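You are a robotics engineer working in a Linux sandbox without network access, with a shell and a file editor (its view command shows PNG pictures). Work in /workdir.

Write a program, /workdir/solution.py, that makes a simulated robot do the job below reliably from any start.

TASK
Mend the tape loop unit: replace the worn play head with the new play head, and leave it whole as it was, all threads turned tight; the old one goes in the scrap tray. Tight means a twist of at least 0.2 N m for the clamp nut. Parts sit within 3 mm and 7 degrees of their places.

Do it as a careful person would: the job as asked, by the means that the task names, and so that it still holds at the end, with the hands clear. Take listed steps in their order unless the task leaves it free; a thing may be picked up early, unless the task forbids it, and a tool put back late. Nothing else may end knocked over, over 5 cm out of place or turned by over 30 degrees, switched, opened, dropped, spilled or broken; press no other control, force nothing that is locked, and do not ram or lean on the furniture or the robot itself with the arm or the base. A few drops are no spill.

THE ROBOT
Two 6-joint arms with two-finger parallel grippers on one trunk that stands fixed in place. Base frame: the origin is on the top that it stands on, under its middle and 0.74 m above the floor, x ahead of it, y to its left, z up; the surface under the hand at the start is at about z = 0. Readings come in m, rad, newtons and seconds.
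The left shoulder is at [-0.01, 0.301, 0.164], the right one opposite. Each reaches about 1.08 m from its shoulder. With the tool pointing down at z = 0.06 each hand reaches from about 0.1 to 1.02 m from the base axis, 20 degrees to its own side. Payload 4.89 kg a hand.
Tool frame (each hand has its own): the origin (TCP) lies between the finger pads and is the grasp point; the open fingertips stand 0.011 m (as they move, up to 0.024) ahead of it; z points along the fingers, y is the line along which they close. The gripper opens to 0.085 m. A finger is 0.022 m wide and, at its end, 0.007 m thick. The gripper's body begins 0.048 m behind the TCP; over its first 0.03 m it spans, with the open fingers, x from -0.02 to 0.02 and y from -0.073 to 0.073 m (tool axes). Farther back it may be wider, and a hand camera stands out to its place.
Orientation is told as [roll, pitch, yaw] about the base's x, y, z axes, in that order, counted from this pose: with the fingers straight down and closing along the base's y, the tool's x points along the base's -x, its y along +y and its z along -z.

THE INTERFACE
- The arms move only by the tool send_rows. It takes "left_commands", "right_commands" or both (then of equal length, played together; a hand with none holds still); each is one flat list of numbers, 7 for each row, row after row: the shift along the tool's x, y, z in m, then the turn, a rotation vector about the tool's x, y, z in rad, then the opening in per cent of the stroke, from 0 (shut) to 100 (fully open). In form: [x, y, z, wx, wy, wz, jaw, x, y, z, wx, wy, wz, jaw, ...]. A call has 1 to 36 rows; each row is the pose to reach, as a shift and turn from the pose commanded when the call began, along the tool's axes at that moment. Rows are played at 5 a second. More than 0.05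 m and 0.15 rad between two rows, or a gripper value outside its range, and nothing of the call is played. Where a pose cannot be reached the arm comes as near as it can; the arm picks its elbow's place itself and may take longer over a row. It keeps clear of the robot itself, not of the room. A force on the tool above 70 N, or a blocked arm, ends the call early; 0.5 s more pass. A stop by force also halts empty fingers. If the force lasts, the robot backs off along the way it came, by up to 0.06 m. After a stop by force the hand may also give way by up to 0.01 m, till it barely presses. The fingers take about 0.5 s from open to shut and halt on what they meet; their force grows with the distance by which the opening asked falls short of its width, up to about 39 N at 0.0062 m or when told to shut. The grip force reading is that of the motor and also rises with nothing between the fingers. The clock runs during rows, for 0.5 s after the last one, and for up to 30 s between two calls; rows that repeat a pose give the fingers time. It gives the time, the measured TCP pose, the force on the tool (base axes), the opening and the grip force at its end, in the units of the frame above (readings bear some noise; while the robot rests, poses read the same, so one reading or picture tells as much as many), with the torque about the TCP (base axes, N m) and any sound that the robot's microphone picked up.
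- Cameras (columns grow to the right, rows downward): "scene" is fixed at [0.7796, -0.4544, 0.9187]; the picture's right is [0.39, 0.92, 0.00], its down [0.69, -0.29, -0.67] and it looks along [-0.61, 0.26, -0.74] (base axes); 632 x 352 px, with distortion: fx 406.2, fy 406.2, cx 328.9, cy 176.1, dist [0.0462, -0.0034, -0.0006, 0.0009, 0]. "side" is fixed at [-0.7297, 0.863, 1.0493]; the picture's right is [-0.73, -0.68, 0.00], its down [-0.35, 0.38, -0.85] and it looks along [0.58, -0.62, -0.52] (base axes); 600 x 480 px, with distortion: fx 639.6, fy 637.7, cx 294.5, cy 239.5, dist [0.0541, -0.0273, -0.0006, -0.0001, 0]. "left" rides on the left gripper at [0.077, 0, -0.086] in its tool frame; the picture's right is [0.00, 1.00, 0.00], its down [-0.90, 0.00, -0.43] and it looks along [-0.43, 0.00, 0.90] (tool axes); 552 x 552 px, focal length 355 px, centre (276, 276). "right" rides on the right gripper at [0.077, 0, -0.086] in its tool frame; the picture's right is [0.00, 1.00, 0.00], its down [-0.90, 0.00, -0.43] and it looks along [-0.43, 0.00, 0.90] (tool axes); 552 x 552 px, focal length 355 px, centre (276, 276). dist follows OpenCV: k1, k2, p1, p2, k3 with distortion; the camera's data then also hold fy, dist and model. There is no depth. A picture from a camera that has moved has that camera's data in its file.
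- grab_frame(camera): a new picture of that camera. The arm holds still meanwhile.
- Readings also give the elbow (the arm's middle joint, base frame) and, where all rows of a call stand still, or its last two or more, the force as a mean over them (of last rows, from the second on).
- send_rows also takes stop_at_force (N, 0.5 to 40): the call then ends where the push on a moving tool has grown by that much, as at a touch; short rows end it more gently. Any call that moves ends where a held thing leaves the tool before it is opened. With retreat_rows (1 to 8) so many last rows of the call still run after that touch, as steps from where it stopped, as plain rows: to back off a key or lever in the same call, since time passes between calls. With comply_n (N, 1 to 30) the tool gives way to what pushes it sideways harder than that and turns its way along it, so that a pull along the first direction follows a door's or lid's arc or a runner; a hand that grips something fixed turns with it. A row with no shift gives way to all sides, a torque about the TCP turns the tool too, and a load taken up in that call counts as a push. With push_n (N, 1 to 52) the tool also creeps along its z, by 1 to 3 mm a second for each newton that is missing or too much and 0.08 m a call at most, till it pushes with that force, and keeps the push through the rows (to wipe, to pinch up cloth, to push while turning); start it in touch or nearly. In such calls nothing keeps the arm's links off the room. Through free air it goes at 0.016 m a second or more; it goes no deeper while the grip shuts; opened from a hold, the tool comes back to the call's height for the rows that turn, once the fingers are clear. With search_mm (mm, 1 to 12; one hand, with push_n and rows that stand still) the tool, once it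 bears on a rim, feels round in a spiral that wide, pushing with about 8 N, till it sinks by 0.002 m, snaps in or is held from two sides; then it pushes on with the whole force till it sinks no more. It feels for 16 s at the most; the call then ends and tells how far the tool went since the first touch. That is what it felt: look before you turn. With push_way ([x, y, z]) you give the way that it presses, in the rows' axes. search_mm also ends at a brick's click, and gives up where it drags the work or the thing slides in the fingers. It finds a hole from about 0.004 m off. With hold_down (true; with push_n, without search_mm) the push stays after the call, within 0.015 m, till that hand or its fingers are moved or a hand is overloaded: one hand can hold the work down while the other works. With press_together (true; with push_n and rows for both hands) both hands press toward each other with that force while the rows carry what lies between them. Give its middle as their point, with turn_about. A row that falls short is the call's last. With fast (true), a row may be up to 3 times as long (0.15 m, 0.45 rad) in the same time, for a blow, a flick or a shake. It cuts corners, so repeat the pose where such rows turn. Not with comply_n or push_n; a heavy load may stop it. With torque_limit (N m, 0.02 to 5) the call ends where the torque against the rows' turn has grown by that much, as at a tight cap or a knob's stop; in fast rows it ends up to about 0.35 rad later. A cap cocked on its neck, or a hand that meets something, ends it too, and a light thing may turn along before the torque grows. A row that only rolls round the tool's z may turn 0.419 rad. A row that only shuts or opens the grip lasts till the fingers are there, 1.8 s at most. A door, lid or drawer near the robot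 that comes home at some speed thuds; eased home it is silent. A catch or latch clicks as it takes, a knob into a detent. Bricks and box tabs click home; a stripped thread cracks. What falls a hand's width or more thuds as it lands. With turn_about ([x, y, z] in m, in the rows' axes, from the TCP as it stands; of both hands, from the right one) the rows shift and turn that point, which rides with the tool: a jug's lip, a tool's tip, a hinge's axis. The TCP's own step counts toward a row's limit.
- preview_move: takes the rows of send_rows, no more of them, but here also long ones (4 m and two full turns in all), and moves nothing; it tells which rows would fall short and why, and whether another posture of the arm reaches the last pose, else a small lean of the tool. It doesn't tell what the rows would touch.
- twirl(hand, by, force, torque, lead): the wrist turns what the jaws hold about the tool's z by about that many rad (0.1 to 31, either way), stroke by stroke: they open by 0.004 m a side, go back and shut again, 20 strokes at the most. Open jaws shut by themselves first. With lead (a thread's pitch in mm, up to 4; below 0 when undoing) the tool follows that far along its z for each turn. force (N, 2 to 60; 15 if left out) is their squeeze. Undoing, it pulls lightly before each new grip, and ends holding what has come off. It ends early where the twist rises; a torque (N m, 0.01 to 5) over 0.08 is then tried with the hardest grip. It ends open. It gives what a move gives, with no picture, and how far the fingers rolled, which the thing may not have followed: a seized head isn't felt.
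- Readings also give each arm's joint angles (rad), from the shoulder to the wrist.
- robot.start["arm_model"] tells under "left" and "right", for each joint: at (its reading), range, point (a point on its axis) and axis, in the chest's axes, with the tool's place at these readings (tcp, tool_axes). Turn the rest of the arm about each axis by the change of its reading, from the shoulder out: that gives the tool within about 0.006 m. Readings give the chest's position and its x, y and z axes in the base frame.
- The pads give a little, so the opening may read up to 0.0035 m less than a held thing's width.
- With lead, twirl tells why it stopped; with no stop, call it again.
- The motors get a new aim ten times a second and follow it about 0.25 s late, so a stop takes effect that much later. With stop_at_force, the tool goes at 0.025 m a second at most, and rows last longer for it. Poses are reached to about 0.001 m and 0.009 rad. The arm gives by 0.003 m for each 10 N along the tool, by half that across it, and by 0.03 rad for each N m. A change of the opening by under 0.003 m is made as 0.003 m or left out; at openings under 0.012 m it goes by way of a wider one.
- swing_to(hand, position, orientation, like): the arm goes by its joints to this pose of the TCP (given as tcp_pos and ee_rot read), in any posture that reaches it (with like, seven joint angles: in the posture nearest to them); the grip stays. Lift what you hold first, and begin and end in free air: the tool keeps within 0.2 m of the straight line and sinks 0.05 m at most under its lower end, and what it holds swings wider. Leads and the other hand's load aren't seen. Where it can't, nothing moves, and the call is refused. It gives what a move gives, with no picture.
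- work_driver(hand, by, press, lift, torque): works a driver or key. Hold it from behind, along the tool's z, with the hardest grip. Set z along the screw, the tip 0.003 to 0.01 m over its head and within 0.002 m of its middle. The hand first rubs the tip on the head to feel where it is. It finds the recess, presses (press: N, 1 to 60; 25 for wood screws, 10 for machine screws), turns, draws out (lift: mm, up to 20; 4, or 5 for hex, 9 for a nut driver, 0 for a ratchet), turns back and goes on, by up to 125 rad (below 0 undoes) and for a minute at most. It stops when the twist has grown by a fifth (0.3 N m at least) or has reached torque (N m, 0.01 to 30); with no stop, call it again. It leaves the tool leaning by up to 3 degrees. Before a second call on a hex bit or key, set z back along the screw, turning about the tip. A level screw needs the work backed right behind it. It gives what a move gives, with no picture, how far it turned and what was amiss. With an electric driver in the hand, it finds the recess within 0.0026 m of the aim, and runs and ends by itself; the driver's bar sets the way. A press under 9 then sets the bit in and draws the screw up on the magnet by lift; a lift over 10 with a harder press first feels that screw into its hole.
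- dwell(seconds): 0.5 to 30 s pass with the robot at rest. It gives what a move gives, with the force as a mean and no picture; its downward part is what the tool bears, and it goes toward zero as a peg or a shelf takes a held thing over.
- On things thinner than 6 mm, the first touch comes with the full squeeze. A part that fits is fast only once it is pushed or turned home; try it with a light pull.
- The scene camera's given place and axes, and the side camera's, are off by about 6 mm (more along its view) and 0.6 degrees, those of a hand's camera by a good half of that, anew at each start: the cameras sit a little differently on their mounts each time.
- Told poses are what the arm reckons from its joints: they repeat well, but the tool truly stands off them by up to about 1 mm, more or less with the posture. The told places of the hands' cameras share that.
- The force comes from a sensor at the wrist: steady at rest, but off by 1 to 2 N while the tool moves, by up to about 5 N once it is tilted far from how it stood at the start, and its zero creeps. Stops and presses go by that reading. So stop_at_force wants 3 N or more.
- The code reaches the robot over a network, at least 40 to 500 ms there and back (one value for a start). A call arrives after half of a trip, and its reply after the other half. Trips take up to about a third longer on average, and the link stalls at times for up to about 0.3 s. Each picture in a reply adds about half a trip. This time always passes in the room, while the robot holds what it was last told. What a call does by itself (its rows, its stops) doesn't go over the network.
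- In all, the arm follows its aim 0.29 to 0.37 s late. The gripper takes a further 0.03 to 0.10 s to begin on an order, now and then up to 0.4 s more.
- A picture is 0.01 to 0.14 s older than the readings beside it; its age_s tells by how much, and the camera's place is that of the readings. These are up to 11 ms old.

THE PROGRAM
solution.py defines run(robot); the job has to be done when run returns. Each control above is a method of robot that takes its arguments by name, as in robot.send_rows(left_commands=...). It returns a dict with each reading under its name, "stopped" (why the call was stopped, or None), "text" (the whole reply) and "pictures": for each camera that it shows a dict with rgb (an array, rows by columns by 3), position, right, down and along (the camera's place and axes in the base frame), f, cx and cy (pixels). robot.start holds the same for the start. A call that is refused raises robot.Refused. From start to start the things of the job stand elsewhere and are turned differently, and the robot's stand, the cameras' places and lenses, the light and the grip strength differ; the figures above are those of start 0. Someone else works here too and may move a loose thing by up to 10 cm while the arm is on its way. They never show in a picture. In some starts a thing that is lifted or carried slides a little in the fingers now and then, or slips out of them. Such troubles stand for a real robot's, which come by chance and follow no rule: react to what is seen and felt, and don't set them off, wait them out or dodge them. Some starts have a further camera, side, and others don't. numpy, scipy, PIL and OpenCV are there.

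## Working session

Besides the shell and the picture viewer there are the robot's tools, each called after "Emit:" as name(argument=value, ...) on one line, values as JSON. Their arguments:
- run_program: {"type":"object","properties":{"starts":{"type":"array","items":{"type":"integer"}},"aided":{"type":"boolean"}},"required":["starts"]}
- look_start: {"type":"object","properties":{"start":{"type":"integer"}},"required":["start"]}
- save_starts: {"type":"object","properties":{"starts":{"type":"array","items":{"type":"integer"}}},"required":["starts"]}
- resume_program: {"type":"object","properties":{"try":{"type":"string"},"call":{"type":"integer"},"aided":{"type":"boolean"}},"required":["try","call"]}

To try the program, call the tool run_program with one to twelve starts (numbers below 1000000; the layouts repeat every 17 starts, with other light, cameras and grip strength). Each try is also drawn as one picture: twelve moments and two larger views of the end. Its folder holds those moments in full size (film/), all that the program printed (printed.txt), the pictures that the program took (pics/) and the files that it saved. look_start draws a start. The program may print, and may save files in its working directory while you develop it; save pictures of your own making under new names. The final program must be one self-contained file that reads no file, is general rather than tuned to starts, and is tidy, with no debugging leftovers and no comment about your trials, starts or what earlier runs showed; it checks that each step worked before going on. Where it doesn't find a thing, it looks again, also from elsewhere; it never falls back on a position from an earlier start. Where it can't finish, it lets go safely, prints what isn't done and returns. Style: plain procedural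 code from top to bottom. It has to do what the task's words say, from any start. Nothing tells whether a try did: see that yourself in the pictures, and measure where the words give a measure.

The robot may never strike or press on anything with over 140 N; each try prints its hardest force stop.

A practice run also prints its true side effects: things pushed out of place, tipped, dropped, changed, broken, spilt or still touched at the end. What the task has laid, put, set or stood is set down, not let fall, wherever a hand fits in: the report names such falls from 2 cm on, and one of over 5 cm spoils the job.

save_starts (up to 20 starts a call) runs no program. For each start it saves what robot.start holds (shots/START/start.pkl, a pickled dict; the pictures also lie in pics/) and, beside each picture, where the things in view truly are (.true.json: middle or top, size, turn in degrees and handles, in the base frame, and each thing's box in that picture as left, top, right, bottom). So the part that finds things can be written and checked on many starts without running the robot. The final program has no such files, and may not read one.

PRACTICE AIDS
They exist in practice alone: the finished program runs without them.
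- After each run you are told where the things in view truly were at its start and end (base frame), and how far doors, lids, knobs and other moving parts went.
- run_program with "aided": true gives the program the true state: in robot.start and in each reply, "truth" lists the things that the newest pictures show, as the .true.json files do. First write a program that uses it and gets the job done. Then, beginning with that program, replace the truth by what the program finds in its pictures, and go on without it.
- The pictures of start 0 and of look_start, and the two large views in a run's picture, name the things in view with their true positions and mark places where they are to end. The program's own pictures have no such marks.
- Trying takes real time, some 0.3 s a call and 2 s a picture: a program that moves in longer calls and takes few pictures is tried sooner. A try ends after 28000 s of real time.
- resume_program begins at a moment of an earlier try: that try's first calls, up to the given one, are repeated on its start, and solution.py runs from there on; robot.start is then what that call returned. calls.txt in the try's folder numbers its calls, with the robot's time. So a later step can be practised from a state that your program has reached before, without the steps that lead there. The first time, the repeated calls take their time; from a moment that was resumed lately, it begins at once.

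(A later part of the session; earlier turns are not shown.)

```bash
cd /workdir; sed -n 860,1260p dev/sol.py
```

```text
def view_from(target, distance, yaw, lean):
    """The pose of the hand at which its camera looks at a point."""
    hand = np.array([0, 0, 0, yaw, lean], float)
    hand[:3] = target - apply(hand_pose(hand), CAMERA + distance * CAMERA_AXIS)
    return hand


CAMERA = np.array([0.077, 0, -0.086])
CAMERA_AXIS = np.array([-0.4307, 0, 0.9025])


# ---------------------------------------------------------------- looking round

SURVEY = np.array([[0.55, 0.35, 0.42, 0, 0.3], [0.36, 0.33, 0.42, 0, 0.2],
                   [0.3, 0.0, 0.42, 0, 0.15], [0.27, -0.22, 0.36, 0, 0.15]])
SECOND_SURVEY = np.array([[0.33, -0.25, 0.42, -0.6, 0.05], [0.36, 0.05, 0.42, -0.8, 0.05],
                          [0.42, 0.3, 0.42, 0.5, 0.1], [0.42, 0.5, 0.42, 0.6, 0.35]])
WORKPLACE = np.array([0.35, 0.08, 0])


def park_right_arm():
    use('right')
    start = here()
    move(np.r_[start[:2], 0.5, 0, 0], np.array([0.3, -0.25, 0.6, 0.3, 0]),
         np.array([0, -0.235, 0.6, 1.2, 0]), step=0.045)
    use('left')


def survey(stations):
    """Pictures of the whole table, taken from above all that stands on it."""
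    views = []
    if not state['held']:
        state['opening'] = STROKE
    for station in stations:
        start = here()
        rows = line([np.r_[start[:2], max(start[2], station[2]), start[3:]], station], 0.045)
        if reachable(rows):
            play(rows)
            settle()
            views.append(look())
        elif travel(station):
            views.append(look())
    return views


def look_at(target, distance, turns=(0.0,)):
    """Pictures of a point from the arm's side of it, at these turns from the arm's line."""
    bearing = np.arctan2(*(target[:2] - ARM_FOOT)[::-1])
    views = []
    for turn in turns:
        for lean in (0.2, 0.5, 0.8):
            station = view_from(target, distance, max(bearing, -0.6) + turn, lean)
            if travel(hover(station, 0.0)):
                views.append(look())
                break
    return views


def look_round_unit():
    """Close pictures of the unit from its four sides."""
    unit, views = where('unit'), []
    for turn, along in ((PI, 0.03), (PI / 2, 0), (0, -0.03), (-PI / 2, 0)):
        station = view_from(apply(unit, np.array([along, 0, 0.085])), 0.25, yaw_of(unit) + turn, 0.1)
        if travel(station):
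            views.append(look())
    return views


def keep_for_comparing(views):
    return [dict(view, places=places()) for view in views]


def record_unit():
    state['near pictures'] = keep_for_comparing(look_round_unit())
    state['far pictures'] = keep_for_comparing(survey(SURVEY[::-1]))


def compare(name, last):
    """Find a part by what has changed since the pictures that were kept; tell whether that is sure."""
    views, votes = [], []
    for old in state['near pictures'] + state['far pictures']:
        if travel(old['hand']):
            views.append(look())
            votes.append(changes(views[-1], old, name))
    if not views:
        return False
    pose, quality = fit_outline(name, views, votes, last, 0.2)
    if quality < 0.8:
        far_pose, far_quality = fit_outline(name, views, votes, WORKPLACE, 0.5)
        if far_quality > 1:
            pose, quality = far_pose, far_quality
    home = SEATS[name] @ frame([0, 0, THREAD * ('nut' in name)])
    middle, seat = middle_of(name, pose), where('unit') @ home
    if quality > 1:
        at_home = np.linalg.norm((middle - middle_of(name, seat)) * [1, 1, 0.5]) < 0.006
    else:
        away, edges = gap(seat, frame(last)), with_kind(EDGES[kind_of(name)], EITHER)
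        at_home = (away < 0.03 and quality < 0.4) or (away < 0.06 and fit(views, edges, seat, LOOSE)[1] > 0.4)
    if at_home:
        state['seated'][name], state['shapes'][name] = home, kind_of(name)
        del state['things'][name]
        state['strayed'].discard(name)
        return True
    if quality < 0.4:
        return False
    if 'nut' in name:
        pose = pose @ frame(yaw=-np.arctan2(pose[2, 0], pose[2, 1]))
    state['things'][name], state['shapes'][name] = pose, 'tilted'
    close = look_at(middle, 0.22, (0, 0.9, -0.9))
    return note(name, close, middle, 0.015 + 0.35 * half_of(name)[0], least=0.52) or quality > 1


def hunt(name):
    """Find a thing that isn't where it was thought to be: near by first, then everywhere."""
    before = state['things'].get(name, frame(WORKPLACE))
    last = before[:3, 3] * [1, 1, 0]
    found = False
    if name == 'unit':
        found = note(name, look_round_unit(), last, 0.13)
    elif name in state['things']:
        if shape_of(name) != 'tilted' and before[2, 3] < 0.07:
            found = note(name, look_at(last, 0.25, (0, 0.7)), last, 0.13, least=0.55)
        found = (found or (name in SEATS and compare(name, last))
                 or note(name, look_at(last, 0.3, (-0.6, 0.3)), last, 0.2))
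    found = found or any(note(name, survey(stations), WORKPLACE, 0.5) for stations in (SURVEY, SECOND_SURVEY))
    if not found and state['things'].get(name, before) is before:
        raise Trouble(f'the {name} is nowhere to be seen')
    state['lost'].discard(name)
    if name == 'unit' and gap(where(name), before) > 0.03:
        hunt(name)


def calibrate(views):
    """Fit the unit, with its cover on, and the camera's mount to each other."""
    edges = np.vstack([EDGES['unit'], placed(EDGES['cover'], SEATS['cover'])])
    slack = np.array([0.01, 0.01, 0.0005, 0.001, 0.001, 0.05])
    mount_slack = np.array([0.003, 0.003, 0.005, 0.006, 0.006, 0.006])
    state['mount'] = np.eye(4)
    unit, quality = fit(views, edges, where('unit'), slack, (12, 8, 5, 3, 2, 2), mount_slack)
    state['things']['unit'] = frame([*unit[:2, 3], 0], yaw_of(unit))
    return quality > 0.55


def take_stock():
    """Find the things on the table."""
    views = []
    for stations in (SURVEY, SECOND_SURVEY):
        views += survey(stations)
        if (note('unit', views, WORKPLACE, 0.45, least=0.15) and calibrate(views)
                and note('leaflet', views, WORKPLACE, 0.45, least=0.35)):
            break
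    else:
        raise Mishap('the unit or its leaflet is not to be seen')
    close = look_round_unit()
    if len(close) < 2 or not calibrate(close):
        raise Mishap('the unit was not where it had been')
    map_table(views)
    note('tray', views, WORKPLACE, 0.5)
    if note('pad', views, WORKPLACE, 0.5):
        state['stood'] = where('pad')[:3, 3]
        if not note('new head', views, state['stood'], 0.15):
            state['things']['new head'] = where('pad')
    if 'tray' not in state['things']:
        hunt('tray')
    hunt('new head')
    state['near pictures'], state['far pictures'] = keep_for_comparing(close), keep_for_comparing(views)


def confirm(name):
    """Measure a thing anew from where the hand is; tell whether it is still in its place."""
    known = where(name)
    if shape_of(name) not in EDGES:
        return True
    radius = 0.008 if known[2, 3] > 0.05 else 0.11
    if note(name, [look()], known[:3, 3], radius, known, least=0.45) and gap(known, where(name)) < 0.015:
        return True
    state['lost'].add(name)
    return False


def check_load():
    """Over the unit, see that it is still in its place or, if the cover hides it, how far that has slid down."""
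    name, offset = state['held']
    view = look()
    if name == 'cover':
        view['free'][5:-5, 5:-5] = 1
        offsets = [frame([0, 0, slide]) @ offset for slide in np.arange(0, 0.04, 0.001)]
        scores = [fit([view], with_kind(EDGES[name], EITHER), measured() @ slid, FIXED, (2,))[1] for slid in offsets]
        state['held'] = name, offsets[np.argmax(scores - 0.005 * np.arange(len(scores)))]
    elif fit([view], EDGES['unit'], where('unit'), FIXED, (2, 2))[1] < 0.3:
        state['lost'].add('unit')
        raise Mishap('the unit was not where it had been')


# ---------------------------------------------------------------- taking and laying down

def upright_grips(name):
    """Grips from straight above, as poses of the hand in the part's frame, the handiest first."""
    if shape_of(name) != kind_of(name):
        return []
    turns = np.arange(8) * PI / 4 if 'nut' in name else (0, PI)
    grips = [hand_pose([0, 0, GRIP[kind_of(name)], turn, 0]) for turn in turns]
    return sorted(grips, key=lambda grip: abs(wrap(yaw_of(where(name) @ grip) + 0.7)))


def hand_with_tips_at(place, yaw, lean):
    return np.r_[place + 0.024 * (np.sin(lean) * heading(yaw) + [0, 0, np.cos(lean)]), yaw, lean]


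def ways_to_rest(name, grip):
    """How a part in this grip can be set down, as cost and pose, the best first.

    Taken at a slant and set down at the opposite slant, a part makes a quarter turn; the cost is
    the count of those that it would still need. A part whose pose is vague had best lie flat.
    """
    half, ways = half_of(name), []
    for roll, pitch in ((0, 0), (PI / 2, 0), (-PI / 2, 0), (0, PI / 2), (0, -PI / 2), (PI, 0)):
        pose = tipped(name, roll, pitch)
        lean = hand_of(pose @ grip)[4]
        if abs((pose @ grip)[2, 1]) < 0.75 and -0.85 < lean < 1.0:
            turns = 0 if roll == pitch == 0 else 2 if roll == PI or (roll and half[0] > 0.036) else 1
            cost = 100 * middle_of(name, pose)[2] if shape_of(name) == 'tilted' else turns
            ways.append((cost + 0.01 * abs(lean), pose))
    return sorted(ways, key=lambda way: way[0])


def grip_axes(name, slant=0.75):
    """The axes of a part along which the fingers could close as it lies."""
    return np.flatnonzero((half_of(name) < 0.036) & (np.abs(where(name)[2, :3]) < slant))


def on_edge(name):
    """Whether the bar or the shield stands on its long edge on the table, which no grip can mend."""
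    pose = where(name)
    return name in ('bar', 'shield') and abs(pose[2, 1]) > 0.9 and middle_of(name, pose)[2] < 0.02


def awkward_grips(name):
    """Grips that only serve to move a part or turn it over, the most useful first."""
    pose, half = where(name), half_of(name)
    tall, grips = np.abs(pose[2, :3]) @ half, []
    for axis in grip_axes(name, 0.5 if name == 'cover' else 0.75):
        across = np.arctan2(-pose[0, axis], pose[1, axis])
        long = np.abs(heading(across) @ pose[:3, :3]) @ half
        # Slanted fingertips must overlap the part, and clear the table after its quarter turn too.
        inset = max(-0.007 if tall < 0.0075 else -0.003, 0.005 - long, (long - 0.02) * (long < 0.04))
        shifts = np.array([0, 0.5, -0.5, 0.85, -0.85]) * long if long > 0.04 else (0, 0.007, -0.007)
        skews = (0, 0.35, -0.35, 0.6, -0.6) if half.max() < 0.02 else (0,)
        needed = 0.015 if tall > 0.02 else 0.012 if 'nut' in name and axis < 2 and tall > 0.012 else 0.004
        for shift, skew, lean, turn in product(shifts, skews, LEANS, (0, PI)):
            if shift and long < 0.04 and abs(lean) > 0.5:
                continue
            yaw = across + turn + skew
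            tips = middle_of(name, pose) + 1.3 * inset * np.sin(lean) * heading(yaw)
            top = top_of(name, tips[None] + shift * heading(across) * (long > 0.04), 0.003)[0]
            tips += shift * heading(across + skew)
            tips[2] = top - (tall if tall > 0.04 and abs(lean) > 0.6 else 0.02)
            hand = hand_with_tips_at(tips, yaw, lean)
            opening = opening_for(name, between(pose, hand_pose(hand)))
            lift = max(0.0, 0.002 - headroom([hand], opening, 0.004, name)[0])
            overlap = top - tips[2] - lift + 0.011 * abs(np.sin(lean))
            grip = between(pose, hand_pose(hand + lift * UP))
            ways = ways_to_rest(name, grip)
            if ways and overlap > needed:
                cost = round(ways[0][0]) + 0.3 * (abs(skew) + abs(pose[2, axis])) + 0.1 * bool(shift) + abs(shift)
                grips.append((cost + 0.01 * LEANS.index(lean) + 0.5 * max(0.0, 1 - overlap / 0.009), grip))
    return [grip for _, grip in sorted(grips, key=lambda entry: entry[0])]


def width_in(name, grip):
    widths = 2 * np.abs(grip[:3, 1]) * half_of(name)
    return np.hypot(*widths[:2]) + widths[2] if 'nut' in name else widths.sum()


def opening_for(name, grip):
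    spare = 0.03 if name == 'cover' else 0.008 if 'head' in name and name in state['seated'] else 0.016
    return min(width_in(name, grip) + spare, STROKE)


def tried_before(goal):
    """Whether the hand has been at about this pose since it last got hold of something."""
    steps = [to_twist(between(hand_pose(tried), hand_pose(goal))) for tried in state['tried']]
    return any(np.linalg.norm(step[:3]) < 0.012 and np.linalg.norm(step[3:]) < 0.25 for step in steps)


def go_over(name, grips):
    """Bring the open hand over the first of these grips that has room and is in reach."""
    for grip in grips:
        goal = hand_of(where(name) @ grip)
        if name in state['seated'] or (headroom([goal], opening_for(name, grip), 0.004, name)[0] > -0.001
                                       and not tried_before(goal)):
            over = hover(goal, 0.05)
            if travel(over, [goal - over]):
                return grip
    return None


def drag_clear(name):
    """Press the shut fingers on a part and drag it to where a grip has room; tell whether that could be done."""
    pose = where(name)
    body = apply(pose, body_of(name))
    foot, reach = max(0.0, body[:, 2].min()), half_of(name)[0] * pose[:3, 0] * (half_of(name)[0] > 0.036)
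    spots = [middle_of(name, pose) + share * reach for share in (0, 0.55, -0.55, 0.85, -0.85)[:1 + 4 * reach.any()]]
    yaws = [np.arctan2(-pose[0, axis], pose[1, axis]) + turn for axis in grip_axes(name) for turn in (0, PI)]
    grips = np.array([hand_with_tips_at(np.r_[spot[:2], foot + 0.003], yaw, 0) for spot in spots for yaw in yaws])
    opening = opening_for(name, between(pose, hand_pose(grips[0])))

    def cost(shift):
        swept, length = body + np.linspace(0.1, 1, 16)[:, None, None] * shift[:3], np.linalg.norm(shift)
        blocked = np.max(np.mean(roof(swept, -0.002, [name]) > foot + 0.005, 1))
        cramped = [headroom(grips + shift, opening, margin, name).max() < 0 for margin in (0.005, 0.012, 0.025)]
        floor = on_wood(swept[-1]) if foot < 0.008 else roof(swept[-1], 0, [name]) > foot - 0.012
        inward = max(0.0, 0.3 - np.linalg.norm(spots[0][:2] + shift[:2] - ARM_FOOT))
        lengthwise = abs(shift[:3] @ pose[:3, 0]) / length * on_edge(name)
        return 20 * blocked + np.dot(cramped, [4, 2, 1]) - 4 * floor.mean() + 30 * inward + 8 * (length + lengthwise)

    ways = yaw_of(where('unit')) + np.arange(16) * PI / 8
    shifts = [np.r_[distance * heading(way), 0, 0] for distance in (0.03, 0.06, 0.1, 0.16, 0.24) for way in ways]
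    tops = [np.r_[spot[:2], top_of(name, spot[None], 0.003)[0]] for spot in spots]
    sides = [np.zeros(3)] + [side * heading(way) for side in (0.007, 0.014) for way in ways[::4]]
    presses = np.array([hand_with_tips_at(top + side + [0, 0, 0.011 * np.sin(lean)], yaw_of(pose) + turn * PI / 6, lean)
                        for side, lean, turn, top in product(sides, (0, 0.35, 0.6), range(12), tops)])
    for shift, goal in product(sorted(shifts, key=cost)[:8], presses[headroom(presses, 0, 0.004, name) > -0.002]):
        if tried_before(goal) or headroom(line([goal + shift], 0.01, start=goal), 0, 0.004, name).min() < -0.002:
            continue
        over = hover(goal, 0.04)
        sink = goal - over - 0.02 * UP
        if travel(over, [sink, sink + shift]):
            state['tried'].append(goal)
            set_opening(0.0)
            if move(here() + sink, step=0.003, stop_at_force=4):
                play([here()] * 3 + line([here() + shift], 0.008), push_n=5, push_way=(-measured()[2, :3]).tolist())
            rise()
            state['things'][name] = frame(shift[:3]) @ pose
            state['lost'].add(name)
            state['wedged'].discard(name)
            return True
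    return False


def gap_height(name):
    """How far up the dark gap in a standing head's round face reaches, or None if it can't be seen."""
    pose, heights = where(name), np.arange(0.024, 0.014, -0.0001)
    for turn, lean in product((0, 0.5, -0.5), (-0.25, 0)):
        if travel(hover(view_from(middle_of(name, pose), 0.17, yaw_of(pose) + turn, lean), 0.0)):
            view = look()
            if note(name, [view], pose[:3, 3], 0.005, pose):
                face = apply(where(name), lattice([-0.0108], np.arange(-0.004, 0.004, 0.0004), heights))
                light = sample(view['tone'], project(view, face))[:, 0].reshape(-1, len(heights))
                dark = max((light[:-6] + light[6:]) / 2 - light[3:-3], key=np.sum)
                return heights[np.argmax(dark > 0.5 * dark.max())]
    return None


def lies_upside_down(name, grip):
    """From over a part that has strayed, find out whether it has landed the wrong way up."""
    if name == 'new head':
        height = gap_height(name)
        return height is not None and height < 0.0183
    if kind_of(name) not in ('nut', 'shield'):
        return False
    goal, opening = hand_of(where(name) @ grip, here()[3]), opening_for(name, grip)
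    state['opening'] = 0.0 if name == 'shield' else opening
    line_up(goal)
    if name == 'shield':
        # The shut fingers sink into its open side.
        wrong = not move(goal + 0.0025 * UP, step=0.003, stop_at_force=3)
    else:
        # The fingertips pass round its narrow boss, whereas they halt at its rim or ride up over it.
        move(goal + 0.008 * UP, step=0.005, stop_at_force=6)
        before = reading('force')[2]
        set_opening(0.018)
        wrong = reading('grip_width') < 0.02 and reading('force')[2] < before + 3
        set_opening(opening)
    rise()
    return wrong


def approach(name):
    """Bring the hand over an upright grip on a part; if there is none, move or turn the part first."""
    unseen = frame([9, 9, 0])
    for _ in range(16):
        for missing in ('unit', 'tray', name):
            if missing in state['lost']:
                hunt(missing)
        landmark = 'unit' if name in state['seated'] else name
        grip = go_over(name, upright_grips(name))
        upright = grip is not None
        if not upright and landmark == name:
            if (on_edge(name) or name in state['wedged']) and drag_clear(name):
                continue
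            grip = go_over(name, awkward_grips(name))
            if grip is None and drag_clear(name):
                continue
        known = where(landmark)
        if grip is None:
            break
        if gap(known, unseen) > 0.004 and not confirm(landmark):
            unseen = known
```

```bash
cd /workdir; sed -n 1260,1620p dev/sol.py
```

```text
            unseen = known
        elif upright and landmark in state['strayed']:
            if lies_upside_down(name, grip):
                state['things'][name], state['shapes'][name] = where(name) @ tipped(name, PI), None
            else:
                state['strayed'].discard(name)
        elif upright or name == 'worn head':
            return grip
        else:
            take(name, grip)
            lay_down()
    raise Trouble(f'the hand cannot get at the {name}')


def grasp(name, grip):
    """From over a part, come down and shut the fingers on it."""
    pose, half, opening = where(name), half_of(name), opening_for(name, grip)
    goal, vague = hand_of(pose @ grip, here()[3]), shape_of(name) == 'tilted'
    doubtful = 'unit' if name in state['seated'] else name
    state['opening'] = opening
    state['tried'].append(goal)
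    line_up(goal)
    if move(goal, step=0.005, stop_at_force=6) and measured()[2, 3] > goal[2] + (0.012 if vague else 0.003):
        state['lost'].add(doubtful)
        raise Mishap(f'the fingers met something on their way to the {name}')
    set_opening(0.0)
    width = reading('grip_width')
    axis = np.argmax(np.abs(grip[:3, 1]) - 120 * vague * np.abs(2 * half - width))
    leeway = 0.003 if shape_of(name) == kind_of(name) else 0.006
    fitting = 2 * half[axis] - leeway < width < width_in(name, grip) + leeway
    if width < 0.005 or not (vague or fitting):
        set_opening(opening)
        state['lost'].add(doubtful)
        raise Mishap(f'the fingers did not close on the {name}')
    state['tried'] = []
    # The fingers square the part to themselves and centre it between them.
    across = grip[axis, :3] * np.copysign(1, grip[axis, 1])
    turn = np.cross(across, [0, 1, 0]) / np.sinc(np.arccos(min(1.0, across[1])) / PI)
    offset = to_pose(np.r_[apply(np.linalg.inv(measured()), middle_of(name, pose)) * [1, 0, 1], turn])
    offset[:3, :3] = offset[:3, :3] @ grip[:3, :3].T
    state['held'] = name, offset @ frame(half * [0, 0, -1])
    state['things'].pop(name, None)
    if 'nut' in name and axis == 2:
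        state['shapes'][name] = None


def release(pose):
    """Open the fingers, note where the part is and draw back."""
    name = state['held'][0]
    state['held'] = None
    spare = 0.03 if name == 'cover' else 0.008 if pose is None else 0.014
    set_opening(min(STROKE, float(reading('grip_width')) + spare))
    if pose is not None:
        state['things'][name] = pose
    rise(0.015)


def take(name, grip):
    """From over a part, grasp it, free it and lift it clear."""
    pose, vague = where(name), shape_of(name) == 'tilted'
    if vague:
        state['wedged'].add(name)
    grasp(name, grip)
    if 'nut' in name and name in state['seated']:
        unscrew((state['seated'][name][2, 3] - SEATS[name][2, 3]) / PITCH)
        state['held'] = name, between(measured(), frame(measured()[:3, 3] - [0, 0, GRIP['nut']]))
    elif name != 'cover' and not vague:
        # A hard squeeze flings a small part that slips, so hold no harder than carrying needs.
        set_opening(float(reading('grip_width')) - 0.002)
    if name in state['seated']:
        move(here() + 0.012 * UP, step=0.002)
        del state['seated'][name]
    elif vague and move(here() + 0.025 * UP, step=0.003, stop_at_force=12):
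        release(pose)
        state['lost'].add(name)
        raise Mishap(f'the {name} was caught on something')
    rise(0.006)
    state['wedged'].discard(name)


def free_spots(poses, grips):
    """Where the held part may be laid on bare wood, turned like one of these poses, with room for these grips."""
    name = state['held'][0]
    spots = lattice(TABLE[0][::3], TABLE[1][::3], [0])[state['bare'][::3, ::3].ravel()]
    spots = spots[np.linalg.norm(spots[:, :2] - ARM_FOOT, axis=1) > 0.26]
    others = [other for other in places() if other not in ('new head', 'tray')]
    start = apply(where('unit'), np.array([-0.2, 0.1, 0]))
    choices = []
    for rank, pose in enumerate(poses):
        foot = spots[:, None] + apply(pose, body_of(name))
        good = (on_wood(foot) & (roof(foot, 0.015) == 0)).all(1)
        hand = np.vstack([apply(pose @ grip, hull(opening_for(name, grip))) for grip in grips]) + spots[good, None]
        tops = roof(hand, 0.012)
        good[good] = ((tops == 0) | (hand[..., 2] > tops + 0.012)).all(1)
        foot, tall = foot[good], min(foot[0, :, 2].max(), 0.065)
        crowded = [roof(foot, 0.025) > 0, roof(foot, 0.03 + tall / 2, others) > 0, roof(foot, 0.03 + tall, others) > 0]
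        if 'head' in name or pose[2, 2] < 0.9:
            crowded += [roof(foot, 0.06) > 0.04, roof(foot, 0.09) > 0.04]
        distances = np.linalg.norm(spots[good] - start, axis=1) - 0.2 * (name == 'cover')
        wrists = spots[good, None, :2] + [wrist_offset(hand_of(pose @ grip)) for grip in grips]
        inward = np.maximum(0, 0.32 - np.linalg.norm(wrists, axis=2).min(1))
        costs = np.abs(distances) + 2 * inward + 0.2 * np.sum(np.any(crowded, 2), 0) + 0.005 * rank
        choices += [(cost, rank, spot) for cost, spot in zip(costs, spots[good])]
    picked = []
    for _, rank, spot in sorted(choices, key=lambda choice: choice[0]):
        if len(picked) < 25 and all(rank != other or np.linalg.norm(spot - taken) > 0.06 for other, taken in picked):
            picked.append((rank, spot))
    return [frame(spot) @ poses[rank] for rank, spot in picked]


def held_grip():
    return np.linalg.inv(state['held'][1])


def bring_over(pose, least):
    goal = hand_of(pose @ held_grip())
    over, wrist = hover(goal, least), wrist_underside(goal)
    return np.all(wrist[:, 2] > roof(wrist, 0.01) + 0.01) and travel(over, [goal - over])


def lower_onto(pose):
    """From over its place, lower the held part till it touches; tell whether it stands there."""
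    name = state['held'][0]
    goal = hand_of(pose @ held_grip(), here()[3])
    line_up(goal)
    touched = move(goal - 0.025 * UP, step=0.003, stop_at_force=4)
    leeway = 0.04 if name == 'cover' or shape_of(name) == 'tilted' else 0.014
    return touched and measured()[2, 3] < goal[2] + leeway


def round_nut(name, pose):
    """A place on the unit, with a nut turned so that the wrist is at ease."""
    return where('unit') @ pose @ frame(yaw=(PI / 2 - yaw_of(held_grip())) * ('nut' in name))


def lay_down():
    """Set the held part on a free place, as near upright as the grip allows, where it can be taken up again."""
    name, grip = state['held'][0], held_grip()
    turns_left, rest = ways_to_rest(name, grip)[0]
    upright, sure = rest[2, 2] > 0.9, shape_of(name) != 'tilted'
    yaws = np.array([0, -1, 1, -2, 2, 4, -3, 3]) * PI / 4 - yaw_of(rest @ grip)
    next_grip = hand_of(rest @ grip) * [0, 0, 0, 1, 0] + GRIP[kind_of(name)] * UP
    if not upright:
        toward = np.arctan2(rest[1, 2], rest[0, 2]) if round(turns_left) == 1 else next_grip[3]
        next_grip = hand_with_tips_at(middle_of(name, rest), toward, 0.87)
    poses = [round_nut(name, PARKING[name])] if name in PARKING and grip[2, 2] < -0.99 and sure else []
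    for on_table in (False, True):
        if on_table:
            poses = free_spots([frame(yaw=yaw) @ rest for yaw in yaws], [grip, between(rest, hand_pose(next_grip))])
        for pose in poses:
            if bring_over(pose, 0.012):
                if lower_onto(pose):
                    release(pose)
                    state['stood'] = pose[:3, 3] - pose[:3, 2]
                    if not sure or 'head' in name:
                        state['lost'].add(name)
                    state['shapes'][name] = kind_of(name) if upright else None
                    return
                rise()
    raise Trouble(f'there is no free place for the {name}')


def empty_hand():
    """Let go of what is held, in its seat or on a free place, and lift the hand clear."""
    if state['held'] and state['held'][0] in state['seated']:
        release(None)
    rise()
    if state['held']:
        lay_down()


def retry(step, *arguments, tries=6):
    """Do a step; after a mishap, get the hand free and empty and do it again."""
    last = None
    for _ in range(tries):
        try:
            if last:
                empty_hand()
            return step(*arguments)
        except Mishap as mishap:
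            print(f'Trying again, as {mishap}.')
            last = mishap
    raise Trouble(f'{last}, time after time')


# ---------------------------------------------------------------- the steps of the job

def turn_nut(angle, rate=0.4, **options):
    """Turn the hand about the stud, clockwise from above, and follow the thread."""
    return move(here() - angle * np.array([0, 0, PITCH / (2 * PI), 1, 0]), turn=rate, **options)


def wind_back(way, opening=0.0):
    """Open, turn the hand as far as it goes against this way of turning, and shut again."""
    room = state['reply'][TURN_ROOM][1 if way > 0 else 0] + 0.15 * way
    goal = here() - [0, 0, 0, room, 0]
    # Any lower, the fingertips would rub on the bar.
    goal[2] = max(goal[2], SEATS['left nut'][2, 3] + GRIP['nut'] + PITCH)
    state['opening'] = 0.036
    play([here()] + line([goal], 1, 0.4))
    set_opening(opening)


def unscrew(turns):
    """Undo a nut that has been undone by so many turns, till a light pull lifts it."""
    while turns < 13:
        if turns > 4.5:
            start, before = here(), reading('force')[2]
            move(start + 0.003 * UP)
            if reading('force')[2] > before - 3.5:
                return
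            move(start)
        wind_back(-1, 0.0228 if turns > 2 else 0.0)
        stroke = state['reply'][TURN_ROOM][1] + 0.15
        turn_nut(stroke)
        turns -= stroke / (2 * PI)
    raise Trouble('a nut does not come undone')


def screw_on():
    turned = 0.0
    for _ in range(15):
        wind_back(1)
        start, stroke = here()[3], state['reply'][TURN_ROOM][0] - 0.15
        rate = 0.4 if turned + stroke < 5.2 * 2 * PI else 0.15
        stopped = turn_nut(stroke, rate, torque_limit=0.12)
        turned += start - here()[3]
        if stopped and tighten():
            return
    raise Trouble('a nut does not come tight')


def tighten():
    """Turn on in small steps till the twist is well over what is asked."""
    if state['reply'][TURN_ROOM][0] < 1.5:
        wind_back(1)
    twist = 0.0
    for _ in range(12):
        turn_nut(0.1)
        twist = max(twist, reading('ft_torque')[2])
        if twist > 0.32:
            break
    return twist > 0.25


def remove(name):
    """Take a part off the unit. One that has fallen out of reach waits till the others are off."""
    if name in state['seated'] or name in state['lost'] | state['strayed']:
        try:
            grip = approach(name)
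        except Trouble:
            if name in state['strayed'] and name != 'cover' and 'shield' in state['seated'] and not state['held']:
                return
            raise
        if where(name)[2, 3] > 0.02:
            take(name, grip)
            lay_down()


def scrap_worn_head():
    name = 'worn head'
    take(name, approach(name))
    tray, rest = where('tray'), ways_to_rest(name, held_grip())[0][1]
    for quarter in sorted(np.arange(4) * PI / 2, key=lambda yaw: abs(wrap(yaw_of(tray) + yaw + 0.4))):
        place = frame([0, 0, TRAY_FLOOR], quarter - yaw_of(rest @ held_grip())) @ rest
        if bring_over(tray @ place, 0.07):
            if not confirm('tray'):
                raise Mishap('the tray was not where it had been')
            if not lower_onto(where('tray') @ place):
                raise Mishap('the worn head did not reach the floor of the tray')
            release(where('tray') @ place)
            return
    raise Trouble('the tray is out of reach')


def fit_in(name):
    """Bring a part to its seat and feel it in; it is still held afterwards."""
    take(name, approach(name))
    seat = round_nut(name, SEATS[name] @ frame([0, 0, THREAD * ('nut' in name)]))
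    if not bring_over(seat, 0.015):
        raise Mishap(f'the seat of the {name} is out of reach')
    check_load()
    goal = hand_of(seat @ held_grip(), here()[3])
    line_up(goal)
    touched = move(goal - 0.007 * UP, step=0.003, stop_at_force=4)
    if measured()[2, 3] > goal[2] + 0.0028:
        push(6, 3, search_mm=4)
    if not touched or measured()[2, 3] > goal[2] + 0.0065:
        state['lost'].add('unit')
        raise Mishap(f'the {name} did not go into its seat')
    state['seated'][name], state['snapped'] = SEATS[name], False


def press_cover():
    set_opening(0.0)
    top = apply(where('unit'), np.array([0, 0, 0.137 + 0.024]))
    move(np.r_[top[:2], here()[2:]])
    move(np.r_[top, here()[3:]] - 0.005 * UP, step=0.003, stop_at_force=4)
    for force in (25, 38, 50):
        if not state['snapped']:
            push(force, 12)
    rise()
    if not state['snapped']:
        raise Mishap('the cover did not snap home')


def refit(name):
    fit_in(name)
    if 'nut' in name:
        screw_on()
    elif name != 'cover':
        push(12, 6)
    release(None)
    set_opening(STROKE)
    if not confirm('unit'):
        hunt('unit')
    if name == 'cover':
        press_cover()


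def let_go():
    """Set down whatever is held and lift the hand clear."""
    try:
        empty_hand()
    except (Trouble, Mishap):
        if state['held']:
            move(here() * (1 - UP), step=0.004, stop_at_force=4)
            release(None)
    travel(SURVEY[1])


def run(robot):
    state.update(robot=robot, reply=robot.start, mount=np.eye(4), wood=np.zeros(3), held=None,
                 bare=np.zeros((1, 1), bool), snapped=False, stood=np.zeros(3), random=np.random.default_rng(0),
                 things={}, shapes={}, lost=set(), strayed=set(), wedged=set(), tried=[],
                 seated={name: seat for name, seat in SEATS.items() if name != 'new head'})
    state['near pictures'], state['far pictures'] = [], []
    inner = ['left nut', 'right nut', 'bar', 'shield']
    steps = [('move the right arm aside', park_right_arm), ('find the things', take_stock),
             ('stand the new head up', approach, 'new head')]
    steps += [('take off the cover', remove, 'cover'), ('look at the open unit', record_unit)]
    steps += [(f'{verb} the {name}', remove, name) for verb in ('take off', 'secure') for name in inner]
    steps += [('look at the heads', record_unit), ('put the worn head in the scrap tray', scrap_worn_head)]
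    steps += [(f'fit the {name}', refit, name) for name in ['new head', *inner[::-1], 'cover']]
    try:
        while steps:
            retry(*steps[0][1:])
            steps.pop(0)
    except (Trouble, robot.Refused) as trouble:
        print(f'Stopped, as {trouble}. Not done: ' + '; '.join(step[0] for step in steps) + '.')
    try:
        let_go()
    except (Trouble, Mishap, robot.Refused) as trouble:
        print(f'The hand could not be drawn back, as {trouble}.')
```

```bash
cd /workdir; ls runs | tail -8; d=$(ls -d runs/039*| head -1); ls $d; cat $d/printed.txt | head -150; cat dev/hook.py; cat dev/mk.sh
```

```text
033_start5
033_start8
034_start11
035_start5
036_start8
037_start8
038_start10
039_start8
calls.txt
film
film.png
log.txt
pics
printed.txt
solution.py
v099.pkl
v099.png
v100.pkl
v100.png
v101.pkl
v101.png
v102.pkl
v102.png
v103.pkl
v103.png
v104.pkl
v104.png
v105.pkl
v105.png
v106.pkl
v106.png
v107.pkl
v107.png
v108.pkl
v108.png
v109.pkl
v109.png
v110.pkl
v110.png
v111.pkl
v111.png
v112.pkl
v112.png
v113.pkl
v113.png
v114.pkl
v114.png
v115.pkl
v115.png
v116.pkl
v116.png
v117.pkl
v117.png
v118.pkl
v118.png
v119.pkl
v119.png
v120.pkl
v120.png
v121.pkl
v121.png
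v122.pkl
v122.png
v123.pkl
v123.png
v124.pkl
v124.png
v125.pkl
v125.png
v126.pkl
v126.png
v127.pkl
v127.png
v128.pkl
v128.png
v129.pkl
v129.png
v130.pkl
v130.png
v131.pkl
v131.png
v132.pkl
v132.png
v133.pkl
v133.png
v134.pkl
v134.png
v135.pkl
v135.png
v136.pkl
v136.png
v137.pkl
v137.png
v138.pkl
v138.png
v139.pkl
v139.png
v140.pkl
v140.png
v141.pkl
v141.png
v142.pkl
v142.png
v143.pkl
v143.png
v144.pkl
v144.png
v145.pkl
v145.png
v146.pkl
v146.png
v147.pkl
v147.png
v148.pkl
v148.png
v149.pkl
v149.png
v150.pkl
v150.png
v151.pkl
v151.png
v152.pkl
v152.png
v153.pkl
v153.png
v154.pkl
v154.png
v155.pkl
v155.png
v156.pkl
v156.png
v157.pkl
v157.png
v158.pkl
v158.png
v159.pkl
v159.png
v160.pkl
v160.png
v161.pkl
v161.png
v162.pkl
v162.png
v163.pkl
v163.png
v164.pkl
v164.png
v165.pkl
v165.png
v166.pkl
v166.png
v167.pkl
v167.png
v168.pkl
v168.png


# ======================= DEV HOOK (not part of the final program)
import pickle as _pk, sys as _sys, time as _time, traceback as _tb
_log=open('log.txt','w',buffering=1)
def L(*a): print(*a,file=_log)
_D={'n':0,'pic':0,'truth':{},'t':0}
def _r(x,k=1000,d=1): return np.round(np.array(x,float)*k,d).tolist()
_TN={'cover':'head cover','left nut':'clamp nut','right nut':'clamp nut','bar':'clamp bar','shield':'head shield','worn head':'worn play head','new head':'new play head','unit':'tape loop unit','tray':'scrap tray','pad':'spare head pad','leaflet':'echo leaflet'}
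def _true(name,near):
    c=[t for t in _D.get('now',[]) if t['name']==_TN[name]]
    return min(c,key=lambda t:np.linalg.norm(np.array(t['centre'])-near)) if c else None
class _Proxy:
    def __init__(s,r): s.r=r; s.start=r.start; s.Refused=r.Refused
    def __getattr__(s,name):
        def call(**kw):
            _D['n']+=1
            who='<'.join([f.name for f in _tb.extract_stack()[-8:-1][::-1] if f.name not in('play','wrapped','retry','run','_run','<module>','call','main')][:3])
            try: rep=getattr(s.r,name)(**kw)
            except s.r.Refused as e: L(_D['n'],who,'REFUSED',str(e)[:200]); raise
            if name=='preview_move':
                if 'every row' not in rep['text']: L(_D['n'],'preview:',rep['text'].replace('\n',' ')[27:100])
                return rep
            if 'truth' in rep:
                _D['now']=rep['truth']; held=state.get('held'); cnt={}
                for t in rep['truth']:
                    if 'centre' not in t or 'lead' in t['name'] and 'board' not in t['name'] or 'plug' in t['name']: continue
                    k=t['name']
                    if k=='clamp nut':
                        old=_D.get('nuts',[])
                        if len(old)==2 and not(held and 'nut' in held[0]) and min(np.linalg.norm(np.array(o)-t['centre']) for o in old)>.0035: L('   !!MOVED nut',old,'->',t['centre'],t.get('tilt'))
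                        continue
                    o=_D['truth'].get(k)
                    if held and _TN[held[0]]==k: _D['truth'][k]=t; continue
                    if o is None: _D['truth'][k]=t
                    elif np.linalg.norm(np.array(o['centre'])-t['centre'])>.0035 or abs(o.get('tilt',0)-t.get('tilt',0))>5:
                        L('   !!MOVED',k,o['centre'],o.get('yaw'),o.get('tilt'),'->',t['centre'],t.get('yaw'),t.get('tilt')); _D['truth'][k]=t
                _D['nuts']=[t['centre'] for t in rep['truth'] if t['name']=='clamp nut']
            if name=='grab_frame':
                _D['pic']+=1; p=dict(rep['pictures'][kw['camera']]); img=p.pop('rgb')
                cv2.imwrite('v%03d.png'%_D['pic'],img[:,:,::-1])
                _pk.dump(dict(pic=p,truth=rep.get('truth',[]),width=float(reading('grip_width')),tcp=measured(),state={k:v for k,v in state.items() if k not in('robot','reply','near pictures','far pictures')},refs={k:[(v.get('n'),v['places'],v['hand']) for v in state.get(k,[])] for k in('near pictures','far pictures')},hand=here()),open('v%03d.pkl'%_D['pic'],'wb'))
                L(_D['n'],who,'PIC',_D['pic']); return rep
            sd=state.get('side','left'); n=len(kw.get(sd+'_commands',[]))//7
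            opt={k:v for k,v in kw.items() if 'commands' not in k}
            ex=[l for l in rep['text'].split('\n') if not l.startswith(('left_','right_','time','chest','left joints','right joints','head pan','truth'))]
            ih=''
            if state.get('held'):
                nm,off=state['held']; ro,pi,ya=rep['left_ee_rot']; T=frame(rep['left_tcp_pos'],ya,pi,ro)@DOWN
                c=apply(T@off,half_of(nm)*[0,0,1]); t=_true(nm,c)
                if t: ih='IH %s y%.0f t%s'%(_r((np.array(t['centre'])-c)@T[:3,:3],d=0),np.degrees(wrap(np.radians(t['yaw'])-yaw_of(T@off),PI/2)) if 'nut' not in nm else 0,t['tilt'])
            L(_D['n'],'t%.0f'%rep['time'],who,n,opt or '',_r(rep[sd+'_tcp_pos']),_r(rep[sd+'_ee_rot'][1:],1,2),'F',rep[sd+'_force'],'T',rep[sd+'_ft_torque'][2],'w',_r(rep[sd+'_grip_width']),ih,' '.join(ex)[:200])
            return rep
        return call
_find=find
def find(name,views,centre,radius,known=None):
    t0=_time.process_time(); q,shape,pose=_find(name,views,centre,radius,known)
    c=middle_of(name,pose) if name in SEATS else apply(pose,np.array([0,.012 if name=='unit' else 0,0])); t=_true(name,c)
    L('   FIND',name,'r',round(radius,3),'q %.2f'%q,shape,_r(pose[:3,3]),'%.1f'%np.degrees(yaw_of(pose)),('ERR %s %.1f tilt %s'%(_r(c[:2]-t['centre'][:2]),np.degrees(wrap(yaw_of(pose)-np.radians(t['yaw']),PI/2)),t['tilt'])) if t else '','%.1fs'%(_time.process_time()-t0))
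    return q,shape,pose
_fit=fit
def fit(views,edges,start,slack,reaches=(5,3,2,2),mount_slack=0.0):
    r=_fit(views,edges,start,slack,reaches,mount_slack)
    if _tb.extract_stack()[-2].name not in('find','<listcomp>') and not(len(edges)<80 and state['held']): L('   FIT',_tb.extract_stack()[-2].name,'q %.2f'%r[1],_r(to_twist(between(start,r[0]))))
    return r
_look=look
def look():
    v=_look(); v['n']=_D['pic']; return v
_fo=fit_outline
def fit_outline(name,views,votes,centre,radius):
    t0=_time.process_time(); pose,q=_fo(name,views,votes,centre,radius); c=middle_of(name,pose); t=_true(name,c)
    L('   OUTLINE',name,'r',radius,'q %.2f'%q,_r(c,d=0),'tilt %.0f'%np.degrees(np.arccos(abs(pose[2,2]))),('ERR %s tilt %s'%(_r(c-t['centre'],d=0),t['tilt'])) if t else '','%.1fs'%(_time.process_time()-t0))
    return pose,q
_lud=lies_upside_down
def lies_upside_down(name,grip):
    r=_lud(name,grip); t=_true(name,middle_of(name,where(name))); L('   PROBE',kind_of(name),'%s/t%s'%(r,t and t['tilt'])); return r
_gh=gap_height
def gap_height(name):
    r=_gh(name); t=_true(name,middle_of(name,where(name))); L('   GAP',r and round(r*1000,2),'t',t and t['tilt']); return r
_retry=retry
def retry(step,*a,**k):
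    L('==== STEP',step.__name__,*a,'t',state['reply']['time']); return _retry(step,*a,**k)
_print=print
def print(*a,**k):
    if 'file' not in k: _print('#### ',*a,file=_log)
    if 'file' in k or str(a[0]).startswith(('Stopped','The hand')): _print(str(a[0])[:110] if 'file' not in k else ' '.join(map(str,a)),**k)
_run=run
def run(robot):
    try: _run(_Proxy(robot))
    except Exception: L(_tb.format_exc()); raise
    L('==== END t',state['reply']['time'],'mount',_r(to_twist(state['mount'])))
#!/bin/sh
cd /workdir; cat dev/sol.py dev/hook.py $@ > solution.py; python3 -m py_compile solution.py
```

```bash
cd /workdir; d=runs/039_start8; grep -n -B4 -A3 "met something" $d/log.txt | cut -c1-260 | head -60; grep -n "MOVED" $d/log.txt | cut -c1-200
```

```text
80-   PROBE nut True/tNone
81-642 t1238 travel<go_over<approach 16  [388.3, 380.2, 76.1] [0.87, 0.78] F [0.7, 2.6, 0.6] T 0.14 w 85.1  
82-643 t1240 move<line_up<grasp 2  [387.5, 379.9, 75.9] [0.87, 0.79] F [0.5, 2.4, 0.8] T 0.15 w 40.8  
83-644 t1243 move<grasp<take 11 {'stop_at_force': 6} [387.4, 380.1, 41.0] [0.87, 0.79] F [1.0, 2.4, 0.7] T 0.1 w 40.8  stopped in row 10 (left hand): the force on the tool changed by as much as was asked; the commanded pose now lies on the row's line, as far a
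84:####  Trying again, as the fingers met something on their way to the right nut.
85-645 t1244 move<rise<empty_hand 2  [387.3, 379.9, 58.7] [0.87, 0.79] F [0.6, 2.7, 0.5] T 0.14 w 40.8  
86-647 t1248 travel<look_at<hunt 12  [377.2, 372.6, 143.0] [0.2, -0.15] F [-0.4, 0.3, -1.1] T 0.01 w 84.8  
87-648 look<look<look_at PIC 123
--
114-674 preview:  row 9, 10, 11 (row 9: the arm would meet the robot's body; short by 0.01
115-676 t1275 travel<go_over<approach 20  [384.6, 381.9, 76.2] [0.87, 1.14] F [1.2, 3.0, 0.4] T 0.03 w 85.1  
116-677 t1276 move<line_up<grasp 2  [383.7, 382.6, 75.9] [0.87, 1.13] F [0.7, 2.8, 0.9] T 0.06 w 40.8  
117-678 t1279 move<grasp<take 11 {'stop_at_force': 6} [384.4, 382.3, 38.5] [0.87, 1.13] F [0.8, 2.6, 1.3] T 0.05 w 40.8  stopped in row 10 (left hand): the force on the tool changed by as much as was asked; the commanded pose now lies on the row's line, as far
118:####  Trying again, as the fingers met something on their way to the right nut.
119-679 t1281 move<rise<empty_hand 3  [384.2, 382.3, 67.2] [0.87, 1.13] F [1.2, 2.5, 0.6] T -0.01 w 40.8  
120-681 t1285 travel<look_at<hunt 14  [376.3, 373.1, 143.3] [0.2, -0.15] F [-0.2, 0.5, -0.5] T 0.01 w 85.1  
121-682 look<look<look_at PIC 126
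--
148-708 preview:  row 9, 10, 11 (row 9: the arm would meet the robot's body; short by 0.01
149-710 t1311 travel<go_over<approach 14  [390.6, 377.1, 75.6] [0.87, 0.44] F [0.9, 1.3, 0.2] T 0.08 w 85.1  
150-711 t1312 move<line_up<grasp 2  [389.7, 376.6, 75.7] [0.87, 0.44] F [0.8, 1.7, 0.8] T 0.12 w 40.8  
151-712 t1315 move<grasp<take 10 {'stop_at_force': 6} [389.9, 376.8, 37.2] [0.86, 0.44] F [0.8, 1.9, 1.7] T 0.12 w 40.8  stopped in row 10 (left hand): the force on the tool changed by as much as was asked; the commanded pose now lies on the row's line, as far
152:####  Trying again, as the fingers met something on their way to the right nut.
153-713 t1316 move<rise<empty_hand 3  [389.6, 377.4, 67.2] [0.88, 0.43] F [0.2, 1.7, 0.6] T 0.14 w 40.8  
154-715 t1320 travel<look_at<hunt 10  [377.6, 373.7, 142.6] [0.2, -0.15] F [0.1, 0.1, -0.4] T 0.0 w 85.1  
155-716 look<look<look_at PIC 129
--
205-767 t1405 travel<go_over<approach 16  [623.6, 305.8, 264.1] [0.86, 2.36] F [-0.2, 2.2, 1.0] T -0.11 w 85.1  
206-768 t1406 move<line_up<grasp 2  [623.6, 306.7, 264.0] [0.87, 2.35] F [0.1, 2.1, 0.9] T -0.12 w 41.3  
207-769 t1414 move<grasp<take 36 {'stop_at_force': 6} [623.3, 306.7, 85.4] [0.87, 2.37] F [0.4, 2.1, 0.7] T -0.14 w 40.8  
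208-770 t1418 move<grasp<take 12 {'stop_at_force': 6} [623.5, 306.5, 29.7] [0.87, 2.37] F [-0.1, 2.0, 1.1] T -0.11 w 41.3  stopped in row 12 (left hand): the force on the tool changed by as much as was asked; the commanded pose now lies on the row's line, as f
209:####  Trying again, as the fingers met something on their way to the right nut.
210-771 t1424 move<rise<empty_hand 24  [622.2, 306.3, 264.1] [0.87, 2.36] F [0.0, 2.1, 0.7] T -0.13 w 41.3  
211-773 t1430 travel<look_at<hunt 24  [636.9, 290.2, 143.0] [0.2, -0.22] F [-0.1, 0.0, -0.2] T 0.02 w 85.1  
212-774 look<look<look_at PIC 132
30:   !!MOVED nut [[0.22, 0.151, 0.088], [0.258, -0.003, 0.012]] -> [0.279, -0.01, 0.007] 180
196:   !!MOVED head cover [0.486, 0.475, 0.033] -45.0 0 -> [0.481, 0.478, 0.033] -45.0 0
202:   !!MOVED nut [[0.22, 0.151, 0.088], [0.635, 0.295, 0.013]] -> [0.63, 0.291, 0.012] 90
273:   !!MOVED nut [[0.22, 0.151, 0.088], [0.32, 0.413, 0.014]] -> [0.32, 0.429, 0.013] 90
278:   !!MOVED nut [[0.22, 0.151, 0.088], [0.32, 0.429, 0.013]] -> [0.318, 0.423, 0.012] 90
280:   !!MOVED nut [[0.22, 0.151, 0.088], [0.318, 0.423, 0.012]] -> [0.318, 0.415, 0.013] 91
284:   !!MOVED nut [[0.22, 0.151, 0.088], [0.191, 0.492, 0.01]] -> [0.197, 0.491, 0.007] 0
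```

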